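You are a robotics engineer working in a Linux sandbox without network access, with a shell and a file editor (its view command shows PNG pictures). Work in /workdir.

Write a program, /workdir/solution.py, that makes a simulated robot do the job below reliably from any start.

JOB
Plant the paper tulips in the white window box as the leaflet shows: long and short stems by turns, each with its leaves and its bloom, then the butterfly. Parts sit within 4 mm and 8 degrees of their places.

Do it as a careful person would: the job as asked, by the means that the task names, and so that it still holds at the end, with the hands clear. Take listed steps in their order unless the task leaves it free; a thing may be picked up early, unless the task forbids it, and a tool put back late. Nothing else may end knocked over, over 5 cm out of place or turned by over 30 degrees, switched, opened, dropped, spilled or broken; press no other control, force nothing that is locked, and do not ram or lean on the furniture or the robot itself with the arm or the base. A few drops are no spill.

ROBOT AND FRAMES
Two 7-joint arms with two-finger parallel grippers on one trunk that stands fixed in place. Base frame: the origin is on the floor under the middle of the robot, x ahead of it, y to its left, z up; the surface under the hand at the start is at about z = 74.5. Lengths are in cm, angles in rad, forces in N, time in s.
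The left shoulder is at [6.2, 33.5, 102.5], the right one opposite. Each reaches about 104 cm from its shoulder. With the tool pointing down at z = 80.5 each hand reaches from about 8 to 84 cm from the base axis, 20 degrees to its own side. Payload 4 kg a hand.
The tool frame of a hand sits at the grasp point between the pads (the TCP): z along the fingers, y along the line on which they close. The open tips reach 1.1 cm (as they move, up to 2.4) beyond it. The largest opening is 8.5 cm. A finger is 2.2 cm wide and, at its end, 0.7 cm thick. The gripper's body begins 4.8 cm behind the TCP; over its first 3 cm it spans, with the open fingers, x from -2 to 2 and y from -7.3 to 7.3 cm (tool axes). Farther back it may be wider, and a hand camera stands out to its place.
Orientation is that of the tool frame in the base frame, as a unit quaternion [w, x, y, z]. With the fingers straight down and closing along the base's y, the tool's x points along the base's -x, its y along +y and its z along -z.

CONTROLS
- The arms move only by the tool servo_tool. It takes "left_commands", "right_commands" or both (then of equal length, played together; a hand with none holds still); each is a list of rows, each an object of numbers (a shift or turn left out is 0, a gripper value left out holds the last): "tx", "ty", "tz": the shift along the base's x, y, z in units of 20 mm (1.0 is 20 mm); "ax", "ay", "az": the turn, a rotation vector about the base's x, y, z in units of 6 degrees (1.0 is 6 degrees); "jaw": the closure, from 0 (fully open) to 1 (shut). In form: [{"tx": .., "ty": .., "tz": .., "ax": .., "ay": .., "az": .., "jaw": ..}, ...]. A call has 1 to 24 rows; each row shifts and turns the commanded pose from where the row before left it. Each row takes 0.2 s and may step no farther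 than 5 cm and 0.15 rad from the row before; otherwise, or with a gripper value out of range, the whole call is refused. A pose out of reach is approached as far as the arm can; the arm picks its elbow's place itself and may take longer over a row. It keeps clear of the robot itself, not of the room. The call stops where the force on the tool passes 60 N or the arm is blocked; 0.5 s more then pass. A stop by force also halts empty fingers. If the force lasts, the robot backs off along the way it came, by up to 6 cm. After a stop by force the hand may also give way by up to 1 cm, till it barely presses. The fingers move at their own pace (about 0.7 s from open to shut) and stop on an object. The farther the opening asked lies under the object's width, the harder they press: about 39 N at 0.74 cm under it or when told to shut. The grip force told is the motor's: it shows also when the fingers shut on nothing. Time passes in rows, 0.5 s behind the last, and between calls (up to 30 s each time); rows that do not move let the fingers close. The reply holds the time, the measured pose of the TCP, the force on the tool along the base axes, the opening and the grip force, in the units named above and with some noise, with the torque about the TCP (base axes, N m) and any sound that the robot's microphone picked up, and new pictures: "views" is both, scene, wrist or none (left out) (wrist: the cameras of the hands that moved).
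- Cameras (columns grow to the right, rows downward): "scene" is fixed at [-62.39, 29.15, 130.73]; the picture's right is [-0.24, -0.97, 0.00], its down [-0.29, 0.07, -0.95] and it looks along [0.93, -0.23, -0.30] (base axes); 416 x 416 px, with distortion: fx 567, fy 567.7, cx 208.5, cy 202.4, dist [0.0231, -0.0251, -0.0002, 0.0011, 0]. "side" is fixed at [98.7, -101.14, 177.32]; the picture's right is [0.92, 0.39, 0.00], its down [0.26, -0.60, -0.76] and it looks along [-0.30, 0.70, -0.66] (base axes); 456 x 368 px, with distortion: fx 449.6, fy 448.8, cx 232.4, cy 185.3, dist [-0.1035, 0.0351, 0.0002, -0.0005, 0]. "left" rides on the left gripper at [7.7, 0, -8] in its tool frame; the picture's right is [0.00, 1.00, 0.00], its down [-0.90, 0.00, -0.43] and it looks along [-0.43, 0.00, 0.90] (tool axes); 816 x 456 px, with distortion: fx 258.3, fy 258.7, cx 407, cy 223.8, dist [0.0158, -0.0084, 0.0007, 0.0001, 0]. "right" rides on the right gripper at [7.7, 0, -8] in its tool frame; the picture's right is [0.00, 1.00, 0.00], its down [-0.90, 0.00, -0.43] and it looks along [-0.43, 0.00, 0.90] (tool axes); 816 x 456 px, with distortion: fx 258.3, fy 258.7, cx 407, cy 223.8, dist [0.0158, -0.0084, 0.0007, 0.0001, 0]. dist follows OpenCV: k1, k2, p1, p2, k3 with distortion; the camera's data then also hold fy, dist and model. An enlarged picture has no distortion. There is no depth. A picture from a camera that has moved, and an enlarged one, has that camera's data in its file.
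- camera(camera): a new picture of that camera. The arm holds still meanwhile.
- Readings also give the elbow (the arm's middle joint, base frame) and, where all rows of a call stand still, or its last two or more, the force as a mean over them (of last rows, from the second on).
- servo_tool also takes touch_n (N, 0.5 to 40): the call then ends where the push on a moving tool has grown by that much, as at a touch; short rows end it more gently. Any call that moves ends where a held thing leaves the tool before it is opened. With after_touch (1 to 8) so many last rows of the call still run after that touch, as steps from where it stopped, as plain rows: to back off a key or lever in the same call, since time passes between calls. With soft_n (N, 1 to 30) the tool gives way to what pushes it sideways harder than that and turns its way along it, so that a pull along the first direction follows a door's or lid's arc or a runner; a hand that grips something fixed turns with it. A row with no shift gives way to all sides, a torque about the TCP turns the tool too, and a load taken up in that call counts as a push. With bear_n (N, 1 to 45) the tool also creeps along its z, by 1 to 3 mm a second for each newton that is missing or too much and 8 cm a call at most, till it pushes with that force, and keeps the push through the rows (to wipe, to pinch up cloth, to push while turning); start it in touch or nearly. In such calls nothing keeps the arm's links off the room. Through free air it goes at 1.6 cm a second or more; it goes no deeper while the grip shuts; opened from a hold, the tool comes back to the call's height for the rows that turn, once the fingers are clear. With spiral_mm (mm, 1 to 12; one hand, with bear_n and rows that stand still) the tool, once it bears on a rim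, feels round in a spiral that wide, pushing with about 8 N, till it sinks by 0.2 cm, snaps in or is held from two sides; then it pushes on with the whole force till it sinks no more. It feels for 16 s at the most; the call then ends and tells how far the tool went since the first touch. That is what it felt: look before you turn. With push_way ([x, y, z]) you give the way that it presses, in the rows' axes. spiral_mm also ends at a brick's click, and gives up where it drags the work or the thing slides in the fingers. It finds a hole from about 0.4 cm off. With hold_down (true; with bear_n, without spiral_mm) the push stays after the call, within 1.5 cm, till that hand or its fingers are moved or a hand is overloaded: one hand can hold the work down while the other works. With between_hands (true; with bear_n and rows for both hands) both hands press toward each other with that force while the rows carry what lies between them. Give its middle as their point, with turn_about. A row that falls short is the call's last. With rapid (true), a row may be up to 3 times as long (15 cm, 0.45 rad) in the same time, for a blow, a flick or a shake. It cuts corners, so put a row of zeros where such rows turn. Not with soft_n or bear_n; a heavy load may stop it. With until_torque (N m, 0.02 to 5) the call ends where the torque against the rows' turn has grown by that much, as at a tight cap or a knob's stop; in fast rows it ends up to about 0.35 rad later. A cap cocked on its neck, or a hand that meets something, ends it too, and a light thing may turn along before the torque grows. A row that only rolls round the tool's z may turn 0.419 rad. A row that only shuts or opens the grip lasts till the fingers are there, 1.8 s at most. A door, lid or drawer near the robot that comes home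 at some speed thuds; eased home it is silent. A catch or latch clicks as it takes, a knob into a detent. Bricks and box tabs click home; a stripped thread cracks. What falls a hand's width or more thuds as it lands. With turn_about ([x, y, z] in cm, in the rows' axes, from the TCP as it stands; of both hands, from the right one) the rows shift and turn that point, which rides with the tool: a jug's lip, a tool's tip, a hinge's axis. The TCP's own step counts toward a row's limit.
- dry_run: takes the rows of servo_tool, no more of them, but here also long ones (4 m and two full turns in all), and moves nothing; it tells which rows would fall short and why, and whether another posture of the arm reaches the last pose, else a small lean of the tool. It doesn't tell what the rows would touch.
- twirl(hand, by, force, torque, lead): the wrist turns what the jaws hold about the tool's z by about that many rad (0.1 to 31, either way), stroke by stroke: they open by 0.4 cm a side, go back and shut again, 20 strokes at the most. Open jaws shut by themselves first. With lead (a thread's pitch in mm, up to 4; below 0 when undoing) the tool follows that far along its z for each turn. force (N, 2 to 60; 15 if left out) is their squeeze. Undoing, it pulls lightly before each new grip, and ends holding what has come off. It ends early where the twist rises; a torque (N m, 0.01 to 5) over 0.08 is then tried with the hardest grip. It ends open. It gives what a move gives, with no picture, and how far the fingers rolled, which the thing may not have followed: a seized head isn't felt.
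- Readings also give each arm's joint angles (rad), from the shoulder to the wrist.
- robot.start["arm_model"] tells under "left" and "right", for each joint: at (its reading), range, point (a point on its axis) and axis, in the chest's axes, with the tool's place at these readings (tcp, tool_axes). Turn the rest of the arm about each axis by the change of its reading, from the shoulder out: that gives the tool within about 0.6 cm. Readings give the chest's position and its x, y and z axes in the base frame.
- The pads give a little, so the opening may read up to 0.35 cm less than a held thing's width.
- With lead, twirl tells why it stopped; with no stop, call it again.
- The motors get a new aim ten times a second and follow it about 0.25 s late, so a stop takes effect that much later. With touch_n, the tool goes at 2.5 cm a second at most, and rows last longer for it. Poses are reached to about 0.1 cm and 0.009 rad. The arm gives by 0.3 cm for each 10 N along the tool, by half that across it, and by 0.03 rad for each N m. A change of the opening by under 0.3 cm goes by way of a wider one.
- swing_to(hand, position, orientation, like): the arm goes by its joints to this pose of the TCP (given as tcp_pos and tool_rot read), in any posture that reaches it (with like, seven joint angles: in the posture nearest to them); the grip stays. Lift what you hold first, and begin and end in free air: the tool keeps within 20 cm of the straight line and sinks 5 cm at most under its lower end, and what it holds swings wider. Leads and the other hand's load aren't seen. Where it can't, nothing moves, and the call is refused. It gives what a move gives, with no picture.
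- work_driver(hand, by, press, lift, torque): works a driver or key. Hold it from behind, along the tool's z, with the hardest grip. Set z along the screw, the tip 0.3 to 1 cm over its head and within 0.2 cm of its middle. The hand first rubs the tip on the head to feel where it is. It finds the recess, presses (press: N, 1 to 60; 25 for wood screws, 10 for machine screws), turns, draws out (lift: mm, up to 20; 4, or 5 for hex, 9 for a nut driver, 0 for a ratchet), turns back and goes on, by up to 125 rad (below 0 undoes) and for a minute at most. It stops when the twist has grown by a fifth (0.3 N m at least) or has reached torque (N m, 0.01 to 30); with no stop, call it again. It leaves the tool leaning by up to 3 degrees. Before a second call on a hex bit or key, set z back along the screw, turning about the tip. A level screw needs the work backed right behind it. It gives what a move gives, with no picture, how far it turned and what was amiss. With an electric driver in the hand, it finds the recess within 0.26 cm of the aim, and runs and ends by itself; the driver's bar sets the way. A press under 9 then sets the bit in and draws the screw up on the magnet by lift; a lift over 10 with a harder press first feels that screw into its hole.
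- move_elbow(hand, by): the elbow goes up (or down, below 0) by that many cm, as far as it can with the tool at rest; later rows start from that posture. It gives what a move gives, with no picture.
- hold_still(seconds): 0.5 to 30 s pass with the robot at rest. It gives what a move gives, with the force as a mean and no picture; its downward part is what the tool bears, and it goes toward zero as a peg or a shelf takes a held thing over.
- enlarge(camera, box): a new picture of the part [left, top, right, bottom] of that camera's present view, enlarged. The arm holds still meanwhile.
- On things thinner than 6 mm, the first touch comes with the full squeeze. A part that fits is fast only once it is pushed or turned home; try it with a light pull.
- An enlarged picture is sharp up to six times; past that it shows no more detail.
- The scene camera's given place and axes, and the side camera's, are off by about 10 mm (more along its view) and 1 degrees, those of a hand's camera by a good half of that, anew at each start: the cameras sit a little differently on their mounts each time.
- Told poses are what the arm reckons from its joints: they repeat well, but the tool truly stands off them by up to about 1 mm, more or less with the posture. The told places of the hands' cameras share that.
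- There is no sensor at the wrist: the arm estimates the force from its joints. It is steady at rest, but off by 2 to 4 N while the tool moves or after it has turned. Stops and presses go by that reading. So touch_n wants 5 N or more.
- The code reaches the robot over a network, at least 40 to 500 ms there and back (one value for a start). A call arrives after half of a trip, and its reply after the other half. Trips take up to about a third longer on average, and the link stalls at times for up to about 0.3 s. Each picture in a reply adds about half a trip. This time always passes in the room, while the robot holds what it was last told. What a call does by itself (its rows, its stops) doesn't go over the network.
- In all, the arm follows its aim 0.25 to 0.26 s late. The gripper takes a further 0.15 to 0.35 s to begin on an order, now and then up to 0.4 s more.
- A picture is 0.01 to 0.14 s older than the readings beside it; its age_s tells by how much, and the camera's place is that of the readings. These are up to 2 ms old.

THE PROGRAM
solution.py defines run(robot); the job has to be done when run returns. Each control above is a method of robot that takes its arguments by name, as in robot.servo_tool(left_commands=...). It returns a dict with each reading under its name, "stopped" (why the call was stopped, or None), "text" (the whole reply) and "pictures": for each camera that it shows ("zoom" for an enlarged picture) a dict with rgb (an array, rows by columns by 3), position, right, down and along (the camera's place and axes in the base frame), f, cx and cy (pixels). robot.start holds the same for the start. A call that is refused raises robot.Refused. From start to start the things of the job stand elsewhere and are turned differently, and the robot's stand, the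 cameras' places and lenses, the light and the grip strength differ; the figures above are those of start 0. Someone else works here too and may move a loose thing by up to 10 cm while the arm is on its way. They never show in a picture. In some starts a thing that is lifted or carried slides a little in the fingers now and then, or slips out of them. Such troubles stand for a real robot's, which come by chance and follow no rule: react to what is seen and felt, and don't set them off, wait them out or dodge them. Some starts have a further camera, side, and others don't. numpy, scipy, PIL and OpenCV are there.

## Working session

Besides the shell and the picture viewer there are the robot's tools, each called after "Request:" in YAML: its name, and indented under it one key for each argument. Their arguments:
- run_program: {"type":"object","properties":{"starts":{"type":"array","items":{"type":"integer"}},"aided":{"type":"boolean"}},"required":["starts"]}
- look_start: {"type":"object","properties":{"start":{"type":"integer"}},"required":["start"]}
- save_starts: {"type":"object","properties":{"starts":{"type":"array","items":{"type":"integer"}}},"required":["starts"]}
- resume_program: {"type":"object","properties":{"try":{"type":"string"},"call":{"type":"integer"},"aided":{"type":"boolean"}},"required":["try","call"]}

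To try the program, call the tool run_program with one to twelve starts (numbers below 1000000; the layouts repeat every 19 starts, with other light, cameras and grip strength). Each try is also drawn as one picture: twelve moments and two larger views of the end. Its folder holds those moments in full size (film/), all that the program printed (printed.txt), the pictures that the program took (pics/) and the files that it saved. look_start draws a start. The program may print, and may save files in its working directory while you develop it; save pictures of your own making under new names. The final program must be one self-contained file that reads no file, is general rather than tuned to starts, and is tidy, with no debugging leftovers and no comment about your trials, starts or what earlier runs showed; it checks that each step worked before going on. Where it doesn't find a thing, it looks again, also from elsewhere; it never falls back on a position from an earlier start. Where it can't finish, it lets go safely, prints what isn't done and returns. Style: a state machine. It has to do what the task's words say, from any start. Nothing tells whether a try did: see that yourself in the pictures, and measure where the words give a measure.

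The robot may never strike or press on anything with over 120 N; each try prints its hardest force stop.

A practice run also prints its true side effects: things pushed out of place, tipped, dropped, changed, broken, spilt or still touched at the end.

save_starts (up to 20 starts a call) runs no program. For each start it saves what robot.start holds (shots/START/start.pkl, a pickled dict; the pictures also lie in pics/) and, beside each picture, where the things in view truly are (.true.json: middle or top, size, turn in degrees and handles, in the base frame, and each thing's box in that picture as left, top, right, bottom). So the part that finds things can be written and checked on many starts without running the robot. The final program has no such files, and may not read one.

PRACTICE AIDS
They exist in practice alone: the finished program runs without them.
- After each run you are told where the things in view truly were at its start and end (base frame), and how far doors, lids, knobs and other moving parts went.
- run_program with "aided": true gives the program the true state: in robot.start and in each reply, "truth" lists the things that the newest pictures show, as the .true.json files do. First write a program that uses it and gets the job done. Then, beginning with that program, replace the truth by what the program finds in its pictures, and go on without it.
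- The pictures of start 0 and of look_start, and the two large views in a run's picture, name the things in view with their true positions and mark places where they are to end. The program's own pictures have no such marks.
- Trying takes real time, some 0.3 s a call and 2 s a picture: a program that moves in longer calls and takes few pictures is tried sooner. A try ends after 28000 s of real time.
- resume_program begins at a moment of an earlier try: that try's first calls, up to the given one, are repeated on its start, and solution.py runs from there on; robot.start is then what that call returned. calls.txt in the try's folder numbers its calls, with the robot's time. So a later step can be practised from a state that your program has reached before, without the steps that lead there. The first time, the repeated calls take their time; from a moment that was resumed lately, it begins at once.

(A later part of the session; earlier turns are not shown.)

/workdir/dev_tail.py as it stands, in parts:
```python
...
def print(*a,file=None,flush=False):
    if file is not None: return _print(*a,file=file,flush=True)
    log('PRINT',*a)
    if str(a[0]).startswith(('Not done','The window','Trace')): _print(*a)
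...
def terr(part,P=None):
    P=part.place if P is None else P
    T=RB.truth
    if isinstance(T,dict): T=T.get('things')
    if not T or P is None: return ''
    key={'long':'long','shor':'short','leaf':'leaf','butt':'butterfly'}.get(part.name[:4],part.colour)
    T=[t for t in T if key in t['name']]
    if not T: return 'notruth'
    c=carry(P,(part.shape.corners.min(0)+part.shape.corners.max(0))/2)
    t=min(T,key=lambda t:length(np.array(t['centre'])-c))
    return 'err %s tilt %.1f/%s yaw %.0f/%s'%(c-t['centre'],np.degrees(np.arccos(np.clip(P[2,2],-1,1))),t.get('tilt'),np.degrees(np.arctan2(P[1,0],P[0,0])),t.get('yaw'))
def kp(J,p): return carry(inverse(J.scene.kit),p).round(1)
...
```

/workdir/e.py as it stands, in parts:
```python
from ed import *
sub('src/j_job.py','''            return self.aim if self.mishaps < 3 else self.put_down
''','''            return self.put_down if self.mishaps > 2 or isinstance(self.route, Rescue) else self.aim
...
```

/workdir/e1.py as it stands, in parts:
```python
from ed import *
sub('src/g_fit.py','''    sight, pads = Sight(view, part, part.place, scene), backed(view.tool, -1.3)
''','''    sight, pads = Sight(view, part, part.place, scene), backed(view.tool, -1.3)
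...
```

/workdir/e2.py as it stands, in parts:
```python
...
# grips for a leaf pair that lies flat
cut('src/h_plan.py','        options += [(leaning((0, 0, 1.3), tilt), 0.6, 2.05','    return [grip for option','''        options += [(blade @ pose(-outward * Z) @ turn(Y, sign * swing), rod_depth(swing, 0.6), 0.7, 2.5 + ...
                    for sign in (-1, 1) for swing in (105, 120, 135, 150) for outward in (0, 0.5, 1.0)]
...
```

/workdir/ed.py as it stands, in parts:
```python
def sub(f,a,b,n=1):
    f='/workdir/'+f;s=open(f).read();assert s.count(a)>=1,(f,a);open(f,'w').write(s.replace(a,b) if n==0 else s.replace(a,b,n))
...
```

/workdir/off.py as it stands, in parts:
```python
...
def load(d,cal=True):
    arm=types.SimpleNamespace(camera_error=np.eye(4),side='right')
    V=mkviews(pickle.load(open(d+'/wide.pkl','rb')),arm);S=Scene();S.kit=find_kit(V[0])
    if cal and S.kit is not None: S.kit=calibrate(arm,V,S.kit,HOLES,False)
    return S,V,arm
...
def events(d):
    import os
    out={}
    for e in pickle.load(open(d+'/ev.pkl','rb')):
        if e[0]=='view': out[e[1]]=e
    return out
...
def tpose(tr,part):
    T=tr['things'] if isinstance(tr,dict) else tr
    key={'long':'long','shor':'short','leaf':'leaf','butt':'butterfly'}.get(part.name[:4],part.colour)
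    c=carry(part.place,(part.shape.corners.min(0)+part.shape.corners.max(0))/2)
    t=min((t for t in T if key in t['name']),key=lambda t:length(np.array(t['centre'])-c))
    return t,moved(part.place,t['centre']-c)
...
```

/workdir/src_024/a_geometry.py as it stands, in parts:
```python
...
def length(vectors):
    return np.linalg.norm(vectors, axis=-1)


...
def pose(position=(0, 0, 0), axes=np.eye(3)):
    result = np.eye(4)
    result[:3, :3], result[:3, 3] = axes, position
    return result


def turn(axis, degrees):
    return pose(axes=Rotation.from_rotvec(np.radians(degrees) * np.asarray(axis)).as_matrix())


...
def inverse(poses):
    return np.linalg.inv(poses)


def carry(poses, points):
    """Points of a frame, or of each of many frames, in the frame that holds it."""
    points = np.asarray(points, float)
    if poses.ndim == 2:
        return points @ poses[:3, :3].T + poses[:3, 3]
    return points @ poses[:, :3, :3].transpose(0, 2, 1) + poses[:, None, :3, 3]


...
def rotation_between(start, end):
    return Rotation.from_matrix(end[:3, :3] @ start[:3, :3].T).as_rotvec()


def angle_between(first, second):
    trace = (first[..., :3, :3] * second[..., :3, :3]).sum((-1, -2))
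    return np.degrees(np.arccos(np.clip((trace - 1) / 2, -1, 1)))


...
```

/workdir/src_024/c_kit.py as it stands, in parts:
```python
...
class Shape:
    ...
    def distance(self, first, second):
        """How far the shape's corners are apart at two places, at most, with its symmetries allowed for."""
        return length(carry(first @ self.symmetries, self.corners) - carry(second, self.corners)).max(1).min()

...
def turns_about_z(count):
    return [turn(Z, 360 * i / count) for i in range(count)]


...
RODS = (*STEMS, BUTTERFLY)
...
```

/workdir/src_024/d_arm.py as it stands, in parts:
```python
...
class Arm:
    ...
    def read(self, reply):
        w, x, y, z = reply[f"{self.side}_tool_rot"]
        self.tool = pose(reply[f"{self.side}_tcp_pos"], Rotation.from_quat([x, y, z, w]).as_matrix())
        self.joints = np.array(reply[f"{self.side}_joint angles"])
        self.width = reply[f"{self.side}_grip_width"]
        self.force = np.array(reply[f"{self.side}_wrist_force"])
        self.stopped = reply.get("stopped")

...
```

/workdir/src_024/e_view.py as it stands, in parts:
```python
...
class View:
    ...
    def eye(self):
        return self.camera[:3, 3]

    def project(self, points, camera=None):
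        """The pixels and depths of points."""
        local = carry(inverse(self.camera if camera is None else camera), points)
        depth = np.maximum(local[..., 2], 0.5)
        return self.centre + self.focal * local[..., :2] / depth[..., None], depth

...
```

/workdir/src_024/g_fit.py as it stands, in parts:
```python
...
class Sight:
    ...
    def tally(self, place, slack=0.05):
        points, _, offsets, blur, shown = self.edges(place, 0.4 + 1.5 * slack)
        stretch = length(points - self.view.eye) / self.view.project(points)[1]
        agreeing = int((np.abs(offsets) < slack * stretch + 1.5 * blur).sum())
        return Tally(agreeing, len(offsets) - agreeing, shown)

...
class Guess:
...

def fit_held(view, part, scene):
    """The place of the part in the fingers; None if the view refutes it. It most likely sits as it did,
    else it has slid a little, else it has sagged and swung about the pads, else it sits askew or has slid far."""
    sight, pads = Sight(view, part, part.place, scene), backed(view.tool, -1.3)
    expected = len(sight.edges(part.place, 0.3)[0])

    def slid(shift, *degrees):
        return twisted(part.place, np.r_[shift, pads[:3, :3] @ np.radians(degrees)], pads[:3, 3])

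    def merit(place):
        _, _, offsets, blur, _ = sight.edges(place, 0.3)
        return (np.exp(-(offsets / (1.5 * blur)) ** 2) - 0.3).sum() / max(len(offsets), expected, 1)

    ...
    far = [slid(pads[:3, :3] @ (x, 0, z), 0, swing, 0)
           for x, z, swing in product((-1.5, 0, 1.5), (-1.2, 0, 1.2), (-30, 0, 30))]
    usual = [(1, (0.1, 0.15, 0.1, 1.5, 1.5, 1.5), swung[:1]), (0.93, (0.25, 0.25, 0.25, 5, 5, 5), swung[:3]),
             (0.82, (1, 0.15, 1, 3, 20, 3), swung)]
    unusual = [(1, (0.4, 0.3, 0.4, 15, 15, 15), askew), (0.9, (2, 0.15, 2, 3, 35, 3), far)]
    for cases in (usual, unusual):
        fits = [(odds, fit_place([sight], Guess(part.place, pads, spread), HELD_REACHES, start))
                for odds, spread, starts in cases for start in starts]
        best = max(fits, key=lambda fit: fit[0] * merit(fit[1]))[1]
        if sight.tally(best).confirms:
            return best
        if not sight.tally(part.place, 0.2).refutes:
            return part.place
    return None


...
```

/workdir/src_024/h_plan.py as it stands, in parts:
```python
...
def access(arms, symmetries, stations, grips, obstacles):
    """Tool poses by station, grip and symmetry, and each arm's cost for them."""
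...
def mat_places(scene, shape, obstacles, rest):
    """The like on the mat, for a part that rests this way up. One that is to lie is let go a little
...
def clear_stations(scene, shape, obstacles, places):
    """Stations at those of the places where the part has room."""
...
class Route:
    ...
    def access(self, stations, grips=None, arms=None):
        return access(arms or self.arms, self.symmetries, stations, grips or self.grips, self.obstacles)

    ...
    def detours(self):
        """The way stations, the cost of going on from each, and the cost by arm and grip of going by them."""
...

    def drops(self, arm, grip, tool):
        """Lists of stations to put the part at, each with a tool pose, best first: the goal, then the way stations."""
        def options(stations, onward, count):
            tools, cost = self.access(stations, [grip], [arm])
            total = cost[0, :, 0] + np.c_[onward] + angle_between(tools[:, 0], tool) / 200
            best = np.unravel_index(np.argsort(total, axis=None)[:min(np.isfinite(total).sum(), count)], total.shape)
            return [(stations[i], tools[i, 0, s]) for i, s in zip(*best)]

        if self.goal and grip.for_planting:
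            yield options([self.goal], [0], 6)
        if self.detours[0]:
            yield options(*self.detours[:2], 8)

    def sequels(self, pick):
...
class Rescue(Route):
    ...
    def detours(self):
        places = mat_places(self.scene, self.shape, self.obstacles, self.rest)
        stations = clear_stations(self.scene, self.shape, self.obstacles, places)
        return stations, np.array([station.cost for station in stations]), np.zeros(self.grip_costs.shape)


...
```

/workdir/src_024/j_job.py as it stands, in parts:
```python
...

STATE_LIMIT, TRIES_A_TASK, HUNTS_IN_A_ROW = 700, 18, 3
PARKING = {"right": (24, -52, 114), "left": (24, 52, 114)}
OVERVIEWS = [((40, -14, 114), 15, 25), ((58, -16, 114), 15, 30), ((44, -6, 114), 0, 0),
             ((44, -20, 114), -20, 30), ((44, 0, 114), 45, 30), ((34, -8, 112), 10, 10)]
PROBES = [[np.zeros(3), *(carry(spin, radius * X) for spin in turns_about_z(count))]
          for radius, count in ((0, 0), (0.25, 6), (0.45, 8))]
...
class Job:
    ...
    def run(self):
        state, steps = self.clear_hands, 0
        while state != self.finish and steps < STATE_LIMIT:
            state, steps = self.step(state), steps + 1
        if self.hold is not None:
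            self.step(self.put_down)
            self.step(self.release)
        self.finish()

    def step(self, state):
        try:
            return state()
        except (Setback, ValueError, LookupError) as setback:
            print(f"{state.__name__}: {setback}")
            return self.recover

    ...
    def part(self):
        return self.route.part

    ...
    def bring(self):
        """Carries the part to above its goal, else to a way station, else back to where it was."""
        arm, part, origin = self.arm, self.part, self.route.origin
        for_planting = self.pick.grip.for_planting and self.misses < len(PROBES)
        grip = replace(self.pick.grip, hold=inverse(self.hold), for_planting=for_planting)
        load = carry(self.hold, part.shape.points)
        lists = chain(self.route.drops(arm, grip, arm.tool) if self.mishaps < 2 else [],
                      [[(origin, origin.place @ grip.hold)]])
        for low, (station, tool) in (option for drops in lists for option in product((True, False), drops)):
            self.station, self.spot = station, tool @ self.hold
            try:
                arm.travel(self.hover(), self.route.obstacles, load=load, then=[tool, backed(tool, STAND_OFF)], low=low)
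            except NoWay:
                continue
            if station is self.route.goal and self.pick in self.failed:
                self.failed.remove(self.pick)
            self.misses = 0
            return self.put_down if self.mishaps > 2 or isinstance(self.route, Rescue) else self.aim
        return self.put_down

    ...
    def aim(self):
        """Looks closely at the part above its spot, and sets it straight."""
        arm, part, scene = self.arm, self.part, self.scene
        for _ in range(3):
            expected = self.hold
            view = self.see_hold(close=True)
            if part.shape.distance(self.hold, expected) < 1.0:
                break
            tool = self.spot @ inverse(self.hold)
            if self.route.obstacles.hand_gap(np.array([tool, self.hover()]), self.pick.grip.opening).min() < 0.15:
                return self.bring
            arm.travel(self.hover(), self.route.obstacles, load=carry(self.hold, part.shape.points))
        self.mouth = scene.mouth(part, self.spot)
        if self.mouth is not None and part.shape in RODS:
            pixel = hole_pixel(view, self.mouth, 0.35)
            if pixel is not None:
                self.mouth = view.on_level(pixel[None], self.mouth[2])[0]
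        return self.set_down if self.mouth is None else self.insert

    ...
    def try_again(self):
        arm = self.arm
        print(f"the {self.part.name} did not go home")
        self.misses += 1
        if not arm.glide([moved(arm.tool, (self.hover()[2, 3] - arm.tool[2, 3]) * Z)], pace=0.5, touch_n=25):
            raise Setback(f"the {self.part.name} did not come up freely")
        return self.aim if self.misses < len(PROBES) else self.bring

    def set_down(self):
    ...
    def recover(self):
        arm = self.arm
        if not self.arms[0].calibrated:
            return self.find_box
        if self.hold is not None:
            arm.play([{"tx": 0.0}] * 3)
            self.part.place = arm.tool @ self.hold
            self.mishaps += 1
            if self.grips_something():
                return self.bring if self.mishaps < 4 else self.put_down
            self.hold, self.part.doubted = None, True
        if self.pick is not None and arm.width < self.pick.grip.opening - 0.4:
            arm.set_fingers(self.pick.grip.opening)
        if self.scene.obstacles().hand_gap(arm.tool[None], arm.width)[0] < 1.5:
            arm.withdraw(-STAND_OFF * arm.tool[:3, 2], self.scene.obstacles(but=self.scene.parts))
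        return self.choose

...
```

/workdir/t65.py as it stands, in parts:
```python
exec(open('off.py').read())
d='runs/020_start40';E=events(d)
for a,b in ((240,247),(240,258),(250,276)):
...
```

View /workdir/tmp/a.png

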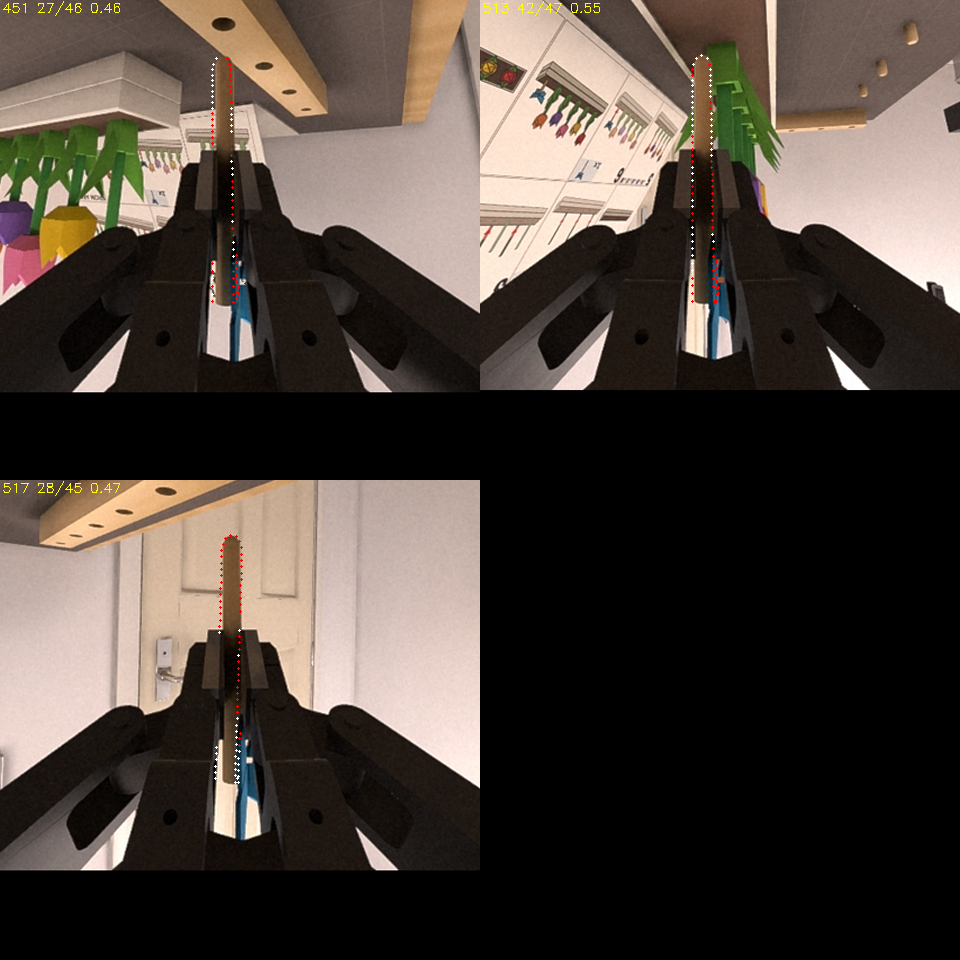

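```bash
cd /workdir; python - <<'E'
import json
for n in ('442','452','459'):
    import glob
print([ (f.split('/')[-1]) for f in sorted(glob.glob('runs/024_start60/pics/*.json'))][100:112])
import re,glob
rows=[];tot={}
for f in sorted(glob.glob('runs/0[12]*/log.txt')):
    if int(f[5:8])<14: continue
    name=None
    for l in open(f):
        m=re.match(r'\d+ \d+s choose (long stem|short stem|leaf pair|\w+ bloom|butterfly) ',l)
        if m: name=m.group(1).split()[-1]
        m=re.match(r'\s+held (\d+) (\d+)/(\d+) (\S+) foot \[(.*?)\] rot \[(.*?)\] (.*)',l)
        if m and name:
            foot=[float(x) for x in m.group(5).split()];rot=[float(x) for x in m.group(6).split()]
            tot[name]=tot.get(name,0)+1
            if name in('stem','butterfly') and (sum(x*x for x in foot)**.5>0.45): print(f[5:-8],name,m.group(1),m.group(2),m.group(3),foot,rot,m.group(7)[:70])
print(tot)
E
grep -n "def hand_shape" -A28 src/b_robot.py; grep -n "PAD_\|def tip_reach" src/b_robot.py; grep -n "def hide" -A14 src/*.py
```

```text
['2370_zoom.json', '237_zoom.json', '2401_zoom.json', '241_zoom.json', '2441_zoom.json', '244_zoom.json', '2451_zoom.json', '2483_zoom.json', '248_zoom.json', '2533_zoom.json', '2539_zoom.json', '256_zoom.json']
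014_start0 stem 81 51 1 [-0.01, 0.06, 0.72] [-0.1, 2.5, -0.2] err [-0.11 -0.06 -0.7 ] tilt 2.5/0 yaw -37/-45.0
014_start14 stem 88 80 1 [-0.04, 0.03, 0.58] [-0.2, 2.2, 0.1] err [-0.31 -0.13 -0.58] tilt 2.1/0 yaw -76/-90.0
014_start14 stem 126 69 1 [-0.15, -0.01, 0.52] [-0.1, 1.8, 0.0] err [-0.22 -0.21 -0.46] tilt 1.8/0 yaw -96/-90.0
014_start15 stem 79 43 1 [0.13, 0.03, 0.55] [-0.4, 2.3, -0.1] err [-0.06  0.01 -0.62] tilt 2.4/0 yaw -46/-45.0
014_start4 stem 240 46 3 [0.14, -0.03, 0.58] [-0.4, 2.4, -0.1] err [-0.12  0.06 -0.52] tilt 2.4/0 yaw -46/-45.0
015_start12 stem 41 42 1 [-0.0, 0.01, 0.75] [-0.1, 2.1, -0.0] err [ 0.07 -0.18 -0.65] tilt 2.2/0 yaw -47/-45.0
015_start4 stem 62 41 6 [-0.01, 0.08, 0.83] [-0.3, 2.2, -0.1] err [-0.09 -0.01 -0.72] tilt 2.2/0 yaw -58/-45.0
015_start4 stem 81 39 3 [0.08, -0.07, 0.69] [-0.1, 0.7, 0.2] err [ 0.06  0.07 -0.58] tilt 0.6/0 yaw -39/-45.0
015_start9 stem 64 77 0 [-0.17, 0.01, 0.57] [0.4, 1.6, -0.0] err [-0.23 -0.3  -0.5 ] tilt 1.7/0 yaw -61/-45.0
015_start9 stem 84 47 0 [-0.02, 0.06, 0.88] [0.3, 2.5, 0.0] err [-0.03 -0.12 -0.8 ] tilt 2.6/0 yaw -39/-45.0
015_start9 stem 105 64 0 [-0.15, 0.14, 0.48] [0.1, 1.7, -0.2] err [-0.33 -0.14 -0.48] tilt 1.7/0 yaw -42/-45.0
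016_start2 stem 61 51 0 [0.01, -0.01, 0.57] [-0.3, 1.8, -0.2] err [-0.04  0.01 -0.64] tilt 1.8/0 yaw -51/-45.0
016_start2 stem 124 47 0 [0.13, 0.04, 0.64] [-0.3, 2.6, -0.2] err [-0.07 -0.   -0.54] tilt 2.5/0 yaw -58/-45.0
016_start5 stem 83 53 1 [0.02, -0.02, 0.77] [0.5, 2.5, 0.2] err [-0.15 -0.09 -0.69] tilt 2.6/0 yaw -47/-45.0
016_start6 stem 109 43 1 [-0.01, 0.06, 0.57] [0.1, 2.0, 0.0] err [ 0.02 -0.11 -0.5 ] tilt 2.5/0 yaw -40/-45.0
016_start7 stem 120 68 0 [-0.16, 0.06, 0.68] [0.0, 2.8, -0.0] err [-0.43 -0.12 -0.61] tilt 2.7/0 yaw -39/-45.0
017_start17 stem 64 53 2 [-0.02, 0.04, 0.95] [0.1, 2.8, 0.0] err [-0.09 -0.2  -0.95] tilt 2.8/0 yaw -55/-45.0
017_start17 stem 89 44 2 [0.03, -0.0, 0.66] [0.2, 2.1, 0.1] err [-0.03 -0.11 -0.63] tilt 2.2/0 yaw -37/-45.0
017_start18 stem 171 62 1 [-0.24, -0.02, 0.68] [0.4, 2.2, 0.1] err [-0.33 -0.29 -0.64] tilt 2.3/0 yaw -90/-90.0
017_start2 stem 41 44 0 [0.01, 0.05, 0.61] [-0.3, 1.8, -0.2] err [-0.04 -0.06 -0.61] tilt 1.8/0 yaw -43/-45.0
017_start2 stem 83 51 0 [0.05, 0.01, 0.79] [-0.1, 2.4, -0.2] err [-0.03 -0.04 -0.83] tilt 2.4/0 yaw -46/-45.0
017_start2 stem 104 64 3 [-0.18, 0.06, 0.57] [-0.1, 1.6, -0.2] err [ 0.05 -0.33 -0.55] tilt 1.5/0 yaw -43/-45.0
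017_start2 stem 122 46 0 [0.1, 0.04, 0.64] [-0.4, 2.6, -0.2] err [-0.08  0.03 -0.59] tilt 2.6/0 yaw -48/-45.0
017_start2 stem 830 21 4 [-0.41, -0.03, -0.49] [0.7, -2.1, 0.2] err [-0.63 -5.47  3.12] tilt 72.6/65 yaw -79/-68.0
017_start2 stem 833 21 0 [-4.48, -0.11, -4.39] [0.7, -32.1, 0.5] err [-8.58  6.52  7.14] tilt 32.1/10 yaw -153/-89.0
017_start2 stem 836 39 2 [-0.72, 0.21, -1.49] [-0.2, -7.5, -0.9] err [-7.31  7.93  6.67] tilt 7.7/10 yaw -150/-89.0
017_start2 stem 864 40 1 [-0.05, -0.01, -0.67] [-0.3, -3.6, 0.0] err [-6.93  8.29  6.7 ] tilt 3.5/10 yaw -151/-89.0
017_start3 stem 132 66 0 [-0.22, -0.05, 0.46] [0.3, 1.5, 0.0] err [-0.31 -0.23 -0.41] tilt 1.7/0 yaw -97/-90.0
017_start6 stem 84 52 1 [-0.01, 0.03, 0.79] [0.4, 2.4, 0.2] err [ 0.11 -0.2  -0.71] tilt 2.6/0 yaw -46/-45.0
018_start14 stem 81 80 1 [-0.11, -0.08, 0.53] [-0.1, 1.9, 0.2] err [-0.43 -0.18 -0.6 ] tilt 1.9/0 yaw -88/-90.0
018_start14 stem 103 65 1 [-0.12, -0.06, 0.51] [-0.5, 2.0, 0.2] err [-0.37 -0.16 -0.47] tilt 2.0/0 yaw -83/-90.0
018_start24 stem 61 46 2 [0.1, 0.01, 0.8] [-0.0, 2.8, 0.1] err [-0.09 -0.01 -0.72] tilt 2.7/0 yaw -59/-45.0
018_start24 stem 81 41 1 [0.14, 0.05, 0.6] [-0.4, 2.2, -0.2] err [ 0.01  0.02 -0.52] tilt 2.1/0 yaw -34/-45.0
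018_start35 stem 43 68 1 [-0.13, 0.02, 0.49] [0.0, 1.3, -0.0] err [-0.27 -0.2  -0.48] tilt 1.2/0 yaw -49/-45.0
019_start20 butterfly 77 41 10 [0.64, -0.11, -1.52] [0.5, 13.7, -0.1] err [0.02 0.11 0.37] tilt 97.5/93 yaw 22/-159.0
019_start20 butterfly 597 88 49 [0.41, -0.17, -0.19] [-3.1, -0.1, -0.7] err [ 0.08 -0.09  0.25] tilt 97.6/98 yaw -101/80.0
019_start25 stem 95 47 2 [0.02, 0.01, 0.67] [0.2, 1.9, 0.0] err [-0.2  -0.04 -0.57] tilt 1.9/0 yaw -60/-45.0
019_start28 stem 82 54 1 [0.11, -0.06, 0.66] [0.5, 2.2, 0.4] err [-0.02 -0.12 -0.59] tilt 2.3/0 yaw -48/-45.0
019_start31 stem 92 28 2 [-0.42, 0.1, 0.59] [-0.1, 0.6, -0.1] err [ 0.03 -0.08 -0.67] tilt 0.6/0 yaw -45/-46.0
020_start38 butterfly 558 107 4 [-0.12, 0.12, -0.45] [-0.2, -1.2, -0.4] err [-0.02  0.15 -0.  ] tilt 1.1/0 yaw 180/0.0
020_start39 butterfly 74 57 8 [0.39, 0.16, -0.17] [-0.5, 4.4, -0.1] err [-0.02 -0.1  -0.06] tilt 88.0/92 yaw 21/-159.0
020_start40 stem 174 66 3 [-0.25, 0.02, 0.73] [-0.1, -0.7, -0.0] err [-0.1   0.02 -0.1 ] tilt 90.3/90 yaw -5/177.0
020_start40 stem 178 67 2 [-0.27, 0.03, 0.77] [-0.0, 0.0, 0.1] err [ 0.31 -0.05 -0.04] tilt 179.8/179 yaw 15/-10.0
020_start40 stem 214 64 0 [-0.12, -0.1, 0.63] [0.1, 2.2, 0.0] err [-0.17 -0.53 -0.74] tilt 2.5/0 yaw -52/-45.0
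020_start40 butterfly 545 56 6 [-0.4, 0.04, 0.65] [-0.3, -3.8, -0.2] err [ 0.2  -0.12 -0.09] tilt 83.1/86 yaw 56/-123.0
020_start42 stem 59 49 1 [0.01, -0.05, 0.83] [0.3, 2.6, -0.1] err [-0.   -0.07 -0.78] tilt 2.8/0 yaw -60/-45.0
025_start60 butterfly 513 48 23 [0.39, 0.09, -1.54] [-1.6, 14.5, 1.0] err [0.15 0.17 0.53] tilt 14.5/0 yaw 92/-79.0
{'stem': 482, 'pair': 695, 'bloom': 496, 'butterfly': 183}
22:def hand_shape(opening):
23-    """The hand as boxes in the tool frame. The first two are the pads."""
24-    inner, tip = opening / 2, tip_reach(opening)
25-    crank = 0.8 * (1 - opening / FULL_OPENING)
26-    rocker = (3.06 + 3.17 * np.cos(crank - 0.12), -8.35 + 3.17 * np.sin(crank - 0.12))
27-    knuckle = (inner + 2.56, tip - 5.1)
28-
29-    def link(start, end, half_width, half_thickness):
30-        start, end = np.r_[0, start], np.r_[0, end]
31-        half = np.array([half_width, half_thickness, length(end - start) / 2 + 0.4])
32-        return frame((start + end) / 2, np.cross(end - start, X), end - start), half
33-
34-    finger = [
35-        block((-1.1, inner, tip - PAD_LENGTH), (1.1, inner + 0.75, tip)),
36-        block((-0.8, inner + 0.7, tip - 4.4), (0.8, inner + 1.45, tip - 1.3)),
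37-        link((inner + 0.8, tip - 4.45), knuckle, 1.35, 0.55),
38-        link(knuckle, rocker, 1.35, 0.55),
39-        link((inner + 0.76, tip - 4.45), (1.32, -7.75), 1.95, 0.55),
40-    ]
41-    both = [(side @ place, half) for place, half in finger for side in (np.eye(4), turn(Z, 180))]
42-    return Boxes(both + [
43-        block((-2, -2.4, -7), (2, 2.4, -4.6)),
44-        block((-2, -6.0, -9.6), (2, 6.0, -6.2)),
45-        block((-3.8, -4.3, -14), (3.8, 4.3, -7.8)),
46-        block((6.2, -1.4, -12), (9.8, 1.4, -6.6)),
47-        block((-4.7, -4.8, -19), (9.2, 4.8, -11.8)),
48-        block((-5.9, -2.5, -14.5), (0, 2.5, -10.6)),
49-        block((-4.6, -4.6, -HAND_LENGTH - 3), (4.6, 4.6, -14)),
50-    ])
12:PAD_LENGTH, PAD_WIDTH = 3.75, 2.2
16:def tip_reach(opening):
35:        block((-1.1, inner, tip - PAD_LENGTH), (1.1, inner + 0.75, tip)),
src/a_geometry.py:133:    def hide(self, eye, points, spare=0.4):
src/a_geometry.py-134-        """Whether a box lies between the eye and each point."""
src/a_geometry.py-135-        start = self.local(eye)
src/a_geometry.py-136-        way = self.local(points) - start + 1e-6
src/a_geometry.py-137-        first, second = (-self.halves - start) / way, (self.halves - start) / way
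src/a_geometry.py-138-        enter, leave = np.minimum(first, second).max(0), np.maximum(first, second).min(0)
src/a_geometry.py-139-        return ((enter < leave) & (enter > 0) & (enter < 1 - spare / length(points - eye))).any(0)
src/a_geometry.py-140-
src/a_geometry.py-141-
```

```bash
cd /workdir && cat ksim.py; cat ed.py; grep -n "def distance" -A8 src/c_kit.py; grep -n "def mouth" -A18 src/c_kit.py;  python - <<'E'
import json
for n in (442,452,459):
    d=json.load(open(f'/workdir/runs/024_start60/pics/{n}_zoom.json')) if __import__('os').path.exists(f'/workdir/runs/024_start60/pics/{n}_zoom.json') else None
    print(n,d)
E
```

```text
"""Kinematic stand-in: the real planner and state machine, perfect perception."""
exec(open('/workdir/off.py').read())
import traceback
def world(s):
    out=[]
    for p in true_parts(s):
        t=p.t
        if p.place is None:
            R=turn(Z,t['yaw']+180)@(turn(X,-t['tilt']) if p.shape is BUTTERFLY else turn(Y,t['tilt']))
            if p.shape is LEAF and R[:3,2]@true_kit(s)[:3,0]<0: R=turn(Z,180)@R
            p.place=moved(R,np.array(t['centre'])-carry(R,(p.shape.corners.min(0)+p.shape.corners.max(0))/2))
        out.append(p)
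    return out
class Refused(Exception): pass
class Fake:
    Refused=Refused
    def __init__(s,n):
        s.start=pickle.load(open(f'/workdir/shots/{n%19}/start.pkl','rb'));s.t=0;s.held=None;s.swings=0;s.log=[]
        s.j={h:np.array(s.start[h+'_joint angles']) for h in SHOULDERS};s.w={h:8.52 for h in SHOULDERS}
        s.cmd={h:arm_frames(h,s.j[h])[0] for h in SHOULDERS};s.start=s.reply();s.min=(9,);s.truth={};s.carry=[]
    def reply(s,stopped=None):
        R={'stopped':stopped}
        for h in SHOULDERS:
            T=arm_frames(h,s.j[h])[0];x,y,z,w=Rotation.from_matrix(T[:3,:3]).as_quat()
            R.update({h+'_tool_rot':[w,x,y,z],h+'_tcp_pos':T[:3,3],h+'_joint angles':s.j[h],h+'_grip_width':s.w[h],h+'_wrist_force':[0,0,0]})
        return R
    def check(s,h,tools):
        if JOB.scene.kit is None or not s.truth: return
        tools=np.array(tools);free=STATE[0] not in('grasp','twist','lift','insert','push_home','set_down','release','try_again','put_down','nudge')
        S=Scene();S.kit=JOB.scene.kit
        for p,q in zip(S.parts,JOB.scene.parts): p.place=None if (s.held and q is s.held[0]) or (not free and q is JOB.part) else s.truth.get(q)
        g=S.obstacles().hand_gap(tools,s.w[h],carry(s.held[1],s.held[0].shape.points) if s.held and free else None).min()
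        if g<s.min[0]: s.min=(round(float(g),2),STATE[0],JOB.route and JOB.part.name)
        if s.held:
            s.truth[s.held[0]]=tools[-1]@s.held[1]
            if free: s.carry+=list(carry(inverse(S.kit),carry(tools@s.held[1],[s.held[0].shape.middle])[:,0]))
    def servo_tool(s,left_commands=None,right_commands=None,touch_n=None):
        h='left' if left_commands else 'right';tools=[];stopped=None
        for r in left_commands or right_commands:
            s.t+=0.2;g=lambda k:r.get(k,0);T=s.cmd[h];step=np.r_[2*g('tx'),2*g('ty'),2*g('tz'),np.radians(6)*np.array([g('ax'),g('ay'),g('az')])]
            assert length(step[:3])<=5 and length(step[3:])<=.15
            if 'jaw' in r:
                w=(1-r['jaw'])*FULL_OPENING
                if STATE[0]=='grasp': s.held=(JOB.part,JOB.pick.grip.lining_up@inverse(T)@s.truth[JOB.part]);w=JOB.pick.grip.width
                elif s.held:
                    s.truth[s.held[0]]=(JOB.station.settling if JOB.station else np.eye(4))@T@s.held[1];s.held=None
                s.w[h]=w
            T=twisted(T,step,T[:3,3])
            if touch_n and s.held and STATE[0] in('push_home','set_down','put_down') and step[2]<0 and (T@s.held[1])[2,3]<JOB.spot[2,3]-.01:
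                T=moved(T,(JOB.spot[2,3]-(T@s.held[1])[2,3])*Z);stopped='touch'
            for G in straight_path([s.cmd[h],T],1.5)[1:]:
                j=s.j[h].copy()
                for _ in range(25):
                    tool,axes,points=arm_frames(h,j);e=np.r_[(G[:3,3]-tool[:3,3])/100,rotation_between(tool,G)]
                    if length(e*(5,5,5,1,1,1))<.0003: break
                    J=np.vstack([np.cross(axes,tool[:3,3]-points).T/100,axes.T]);d=J.T@np.linalg.solve(J@J.T+1e-5*np.eye(6),e)
                    j=np.clip(j+d/max(1,np.abs(d).max()/.2),JOINT_LOW,JOINT_HIGH)
                s.j[h]=j;tools.append(arm_frames(h,j)[0])
            s.cmd[h]=T
            if stopped: break
        if length(tools[-1][:3,3]-s.cmd[h][:3,3])>.5: s.log.append('short in '+STATE[0])
        s.cmd[h]=tools[-1];s.t+=.8;s.check(h,tools);return s.reply(stopped)
    def swing_to(s,hand,position,orientation,like):
        tools=np.array([arm_frames(hand,j)[0] for j in np.linspace(s.j[hand],like,25)]);p=tools[:,:3,3]
        if p[:,2].min()<min(p[0,2],p[-1,2])-5: s.log.append('refused');raise Refused('sinks')
        s.j[hand]=np.array(like);s.cmd[hand]=tools[-1];s.t+=3;s.swings+=1;s.log+=['heldswing']*bool(s.held);s.check(hand,tools);return s.reply()
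class FakeView:
    def __init__(s,arm): s.tool,s.opening=arm.tool,arm.width
Arm.photograph=lambda s,points=None:FakeView(s)
def find_kit(v): return true_kit(N)
def calibrate(arm,views,kit,holes,kit_is_known): arm.calibrated=True;return kit
def look(arm,scene,held=None):
    for p in scene.located(): p.sights=[1]
    return FakeView(arm)
def reconsider(scene,views,doubted=()):
    if not RB.truth:
        W=world(N)
        for p in scene.parts:
            q=next(q for q in W if q.shape is p.shape and q.colour==p.colour);W.remove(q);RB.truth[p]=q.place
        SETUP(JOB,RB)
    for p in scene.parts: p.place,p.doubted,p.sights=RB.truth[p],False,[1]
def align_camera(*a): pass
def refit(part,place,sights,scene): return RB.truth[part]
def fit_held(view,part,scene): return RB.truth[part]@twisted(np.eye(4),RNG.normal(size=6)*(.05,.05,.05,.01,.01,.01),part.shape.core)
def fit_gripped(view,part,scene): return RB.truth[part]
def hole_pixel(*a): return None
class Sight:
    def __init__(s,*a): pass
    def tally(s,*a): return Tally(9,0,1)
STATE=[''];OUT=[];NW=[]
def kp(J,p): return carry(inverse(J.scene.kit),p).round().astype(int)
def desc(J,T):
    z=J.scene.kit[:3,:3].T@T[:3,2];return 't%d a%d'%(np.degrees(np.arccos(np.clip(-z[2],-1,1))),np.degrees(np.arctan2(z[1],z[0])))
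_tr=Arm.travel
def travel(self,goal,obstacles,opening=None,load=None,then=(),low=False):
    st=(0,self.side,self.tool,self.joints,self.width,goal,obstacles.solids.blocks,obstacles.points,opening,load,then)
    try: _tr(self,goal,obstacles,opening,load,then,low)
    except NoWay: low or len(then)>2 or OUT.append('  NOWAY%d %s'%(len(NW),STATE[0]));NW.append(st);raise
Arm.travel=travel
def wrap(name):
    f=getattr(Job,name)
    def g(J):
        STATE[0]=name;nx=f(J)
        if name=='grasp':
            k=J.pick;J.npick+=1
            if k.cost>3 or VERB: OUT.append('  pick %s%s %s c%.1f w%.1f %s%s'%(J.part.name,kp(J,J.part.middle),k.arm.side[0],k.cost,k.grip.width,desc(J,k.tool),'' if J.route.goal else ' CLEAR'))
        if name=='bring' and J.station is not J.route.goal: OUT.append('    -> %s%s up%.1f %s'%('ORIGIN' if J.station is J.route.origin else '',kp(J,J.spot[:3,3]),J.spot[2,2],desc(J,J.spot@inverse(J.hold))))
        return nx
    g.__name__=name;setattr(Job,name,g)
for _n in 'clear_hands find_box survey inspect hunt choose take_arm approach verify grasp twist lift bring aim insert push_home try_again set_down put_down release recover finish nudge'.split():
    if hasattr(Job,_n): wrap(_n)
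VERB=bool(__import__("os").environ.get("V"))
def simulate(n,setup=lambda J,R:None,seed=0,tag=''):
    global N,RB,JOB,SETUP,RNG
    N,SETUP,RNG=n,setup,np.random.default_rng(seed);OUT.clear();NW.clear();t0=time.process_time();RB=Fake(n);JOB=Job(RB);JOB.npick=0
    import io,contextlib;buf=io.StringIO()
    with contextlib.redirect_stdout(buf):
        try: JOB.run()
        except Exception: print(traceback.format_exc()[-900:])
    c=np.array(RB.carry).reshape(-1,3);off=((c[:,0]<-24)|(c[:,1]<-23)&(c[:,0]<53)).mean() if len(c) else 0
    txt=buf.getvalue().strip().split('\n');ok='planted' in txt[-1]
    pickle.dump(NW,open(f'/workdir/tmp/nw{n}{tag}.pkl','wb'))
    head='%s L%d%s picks %d t %d swings %d gap %s carry n %d z %.0f/%.0f off %.2f cpu %d %s'%('OK ' if ok else 'BAD',n,tag,JOB.npick,RB.t,RB.swings,RB.min,len(c),c[:,2].mean() if len(c) else 0,c[:,2].max(initial=0),off,time.process_time()-t0,dict(Counter(RB.log)) or '')
    return ok,head,OUT[:24]+txt[:-1][:6]+([] if ok else txt[-1:])
if __name__=='__main__':
    for n in map(int,sys.argv[1:]):
        ok,h,o=simulate(n);print(h);print('\n'.join(o),flush=True)
def sub(f,a,b,n=1):
    f='/workdir/'+f;s=open(f).read();assert s.count(a)>=1,(f,a);open(f,'w').write(s.replace(a,b) if n==0 else s.replace(a,b,n))
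def cut(f,a,b,new):
    f='/workdir/'+f;s=open(f).read();i=s.index(a);j=s.index(b,i) if b else len(s);open(f,'w').write(s[:i]+new+s[j:])
56:    def distance(self, first, second):
57-        """How far the shape's corners are apart at two places, at most, with its symmetries allowed for."""
58-        return length(carry(first @ self.symmetries, self.corners) - carry(second, self.corners)).max(1).min()
59-
60-    def most_like(self, place, other):
61-        """Of the poses that put the shape at this place, the one that is turned most like the other."""
62-        alike = place @ self.symmetries
63-        return alike[angle_between(alike, other).argmin()]
64-
260:    def mouth(self, part, place):
261-        """The upper end of the hole or stem that a part at this place is in or on, or None."""
262-        ends = list(carry(self.kit, np.vstack([HOLES, RACK_HOLES])))
263-        if part.shape not in RODS:
264-            ends = [carry(stem.place, 2 * stem.shape.core) for stem in self.located() if stem.shape in STEMS]
265-        ends = [end for end in ends
266-                if length((end - place[:3, 3])[:2]) < 0.9 and end[2] - 0.3 > place[2, 3] > self.kit[2, 3] - 0.5]
267-        return ends[0] if ends and place[2, 2] > 0.95 else None
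268-
269-    def threaded(self, part, place):
270-        """The place made true to the box's hole, for a part that the hole or its stem guides; else as it is."""
271-        mouth = self.mouth(part, place)
272-        if mouth is None or place[2, 2] < 0.99 or mouth[2] < max(place[2, 3] + 1.2, self.kit[2, 3] + SOIL_LEVEL - 0.5):
273-            return place
274-        return frame((*mouth[:2], place[2, 3]), place[:3, 1], Z)
275-
276-
442 None
452 None
459 None
```

```bash
cd /workdir && cp -r src src_before_fix && PYTHONPATH=. python - <<'E'
from ed import *
sub('src/g_fit.py','''def fit_held(view, part, scene):
''','''def foot_shift(view, first, second):
    """How far apart the feet of a rod at two places show, in cm across the line of sight."""
    pixels, depths = view.project(np.array([first[:3, 3], second[:3, 3]]))
    return length(pixels[1] - pixels[0]) * depths.mean() / view.focal


def fit_held(view, part, scene):
''')
sub('src/g_fit.py','''    else it has slid a little, else it has sagged and swung about the pads, else it sits askew or has slid far."""
''','''    else it has slid a little, else it has sagged and swung about the pads, else it sits askew or has slid far.
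    One view hardly tells a rod's depth, so a rod counts as having slid far only if its foot shows elsewhere."""
''')
sub('src/g_fit.py','''        best = max(fits, key=lambda fit: fit[0] * merit(fit[1]))[1]
        if sight.tally(best).confirms:
''','''        best = max(fits, key=lambda fit: fit[0] * merit(fit[1]))[1]
        if part.shape in RODS and part.shape.distance(best, part.place) > 1:
            best = next((place for _, place in fits
                         if foot_shift(view, place, best) < 0.25 and not sight.tally(place, 0.2).refutes), best)
        if sight.tally(best).confirms:
''')
sub('src/h_plan.py','''    def drops(self, arm, grip, tool):
        """Lists of stations to put the part at, each with a tool pose, best first: the goal, then the way stations."""
        def options(stations, onward, count):
            tools, cost = self.access(stations, [grip], [arm])
            total = cost[0, :, 0] + np.c_[onward] + angle_between(tools[:, 0], tool) / 200
            best = np.unravel_index(np.argsort(total, axis=None)[:min(np.isfinite(total).sum(), count)], total.shape)
            return [(stations[i], tools[i, 0, s]) for i, s in zip(*best)]

        if self.goal and grip.for_planting:
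            yield options([self.goal], [0], 6)
        if self.detours[0]:
            yield options(*self.detours[:2], 8)
''','''    def best_drops(self, arm, grip, tool, stations, onward, count):
        """The best few of the stations to put the part at, each with a tool pose."""
        tools, cost = self.access(stations, [grip], [arm])
        total = cost[0, :, 0] + np.c_[onward] + angle_between(tools[:, 0], tool) / 200
        best = np.unravel_index(np.argsort(total, axis=None)[:min(np.isfinite(total).sum(), count)], total.shape)
        return [(stations[i], tools[i, 0, s]) for i, s in zip(*best)]

    def drops(self, arm, grip, tool):
        """Lists of drops: at the goal, then at the way stations."""
        if self.goal and grip.for_planting:
            yield self.best_drops(arm, grip, tool, [self.goal], [0], 6)
        if self.detours[0]:
            yield self.best_drops(arm, grip, tool, *self.detours[:2], 8)

    def layings(self, arm, grip, tool):
        """A list of drops that lay the part on the mat anyhow, with its middle as low as the grip allows."""
        leans = [turn(Y, tilt) @ spin for tilt in (25, 50) for spin in turns_about_z(8)]
        rests = [pose(axes=(lean @ turn(X, 180) @ inverse(grip.hold))[:3, :3]) for lean in (np.eye(4), *leans)]
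        places = chain.from_iterable(mat_places(self.scene, self.shape, self.obstacles, rest) for rest in rests)
        stations = clear_stations(self.scene, self.shape, self.obstacles, places)
        costs = [station.cost + carry(station.place, self.shape.middle)[2] for station in stations]
        if stations:
            yield self.best_drops(arm, grip, tool, stations, costs, 8)
''')
sub('src/j_job.py','''STATE_LIMIT, TRIES_A_TASK, HUNTS_IN_A_ROW = 700, 18, 3
''','''STATE_LIMIT, TRIES_A_TASK, HUNTS_IN_A_ROW = 700, 18, 3
MISHAPS_TO_RETURN, MISHAPS_TO_LAY_DOWN, MISHAPS_TO_LET_GO = 2, 3, 5
''')
sub('src/j_job.py','''            self.step(self.put_down)
            self.step(self.release)
''','''            self.mishaps = MISHAPS_TO_LAY_DOWN
            for state in (self.bring, self.put_down, self.release):
                self.step(state)
''')
sub('src/j_job.py','''else to a way station, else back to where it was."""''','''else to a way station, else back to where it was, else to the mat."""''')
sub('src/j_job.py','''        lists = chain(self.route.drops(arm, grip, arm.tool) if self.mishaps < 2 else [],
                      [[(origin, origin.place @ grip.hold)]])
''','''        lists = chain(self.route.drops(arm, grip, arm.tool) if self.mishaps < MISHAPS_TO_RETURN else [],
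                      [[(origin, origin.place @ grip.hold)]] if self.mishaps < MISHAPS_TO_LAY_DOWN else [],
                      self.route.layings(arm, grip, arm.tool))
''')
sub('src/j_job.py','''            return self.put_down if self.mishaps > 2 or isinstance(self.route, Rescue) else self.aim
''','''            return self.put_down if self.mishaps >= MISHAPS_TO_LAY_DOWN or isinstance(self.route, Rescue) else self.aim
''')
sub('src/j_job.py','''.min() < 0.15:
                return self.bring
''','''.min() < 0.15:
                self.mishaps += 1
                return self.bring
''')
sub('src/j_job.py','''        return self.aim if self.misses < len(PROBES) else self.bring
''','''        if self.misses < len(PROBES):
            return self.aim
        self.mishaps += 1
        return self.bring
''')
sub('src/j_job.py','''self.bring if self.mishaps < 4 else self.put_down''','''self.bring if self.mishaps < MISHAPS_TO_LET_GO else self.put_down''')
E
awk 'length>120{print FILENAME": "FNR}' src/*.py
cat > t71.py <<'E'
exec(open('off.py').read())
for d,ns in (('runs/025_start60',(451,513)),('runs/019_start20',(77,597)),('runs/017_start2',(830,833,836,864)),('runs/020_start40',(174,178,545)),('runs/020_start39',(74,))):
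    E=events(d)
    for n in ns:
        try: S,v,p,tr=state(d,n,E)
        except Exception as e: print(d,n,repr(e));continue
        t0=time.time();P=fit_held(v,p,S)
        if P is None: print(d,n,None);continue
        k=inverse(v.tool);t,_=tpose(tr,p)
        print(d,n,p.name,'foot',(k@P-k@p.place)[:3,3],'rot',np.degrees(rotation_between(k@p.place,k@P)).round(1),'tilt %.1f/%s'%(np.degrees(np.arccos(P[2,2])),t['tilt']),'%.1fs'%(time.time()-t0))
E
OMP_NUM_THREADS=1 python t71.py
```

```text
runs/025_start60 451 butterfly foot [0. 0. 0.] rot [0. 0. 0.] tilt 2.3/2 0.7s
runs/025_start60 513 butterfly foot [ 0.03  0.11 -0.02] rot [-1.1  0.3  1.3] tilt 1.8/0 0.6s
runs/019_start20 77 butterfly foot [ 0.04 -0.11 -0.01] rot [ 0.5  0.3 -0.5] tilt 84.1/93 0.5s
runs/019_start20 597 butterfly foot [ 0.41 -0.17 -0.19] rot [-3.1 -0.1 -0.7] tilt 97.6/98 0.7s
runs/017_start2 830 short stem foot [-0.41 -0.03 -0.49] rot [ 0.7 -2.1  0.2] tilt 72.6/65 0.4s
runs/017_start2 833 short stem foot [-4.17 -0.12 -4.38] rot [  0.9 -30.7   0.4] tilt 30.7/10 0.5s
runs/017_start2 836 short stem foot [-0.72  0.21 -1.49] rot [-0.2 -7.5 -0.9] tilt 7.7/10 0.5s
runs/017_start2 864 short stem foot [-0.05 -0.01 -0.67] rot [-0.3 -3.6  0. ] tilt 3.5/10 0.5s
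runs/020_start40 174 long stem foot [-0.25  0.02  0.73] rot [-0.1 -0.7 -0. ] tilt 90.3/90 0.5s
runs/020_start40 178 long stem foot [-0.27  0.03  0.77] rot [-0.   0.   0.1] tilt 179.8/179 0.5s
runs/020_start40 545 butterfly foot [-0.4   0.04  0.65] rot [-0.3 -3.8 -0.2] tilt 83.1/86 0.7s
runs/020_start39 74 butterfly foot [ 0.39  0.16 -0.17] rot [-0.5  4.4 -0.1] tilt 88.0/92 0.7s
```

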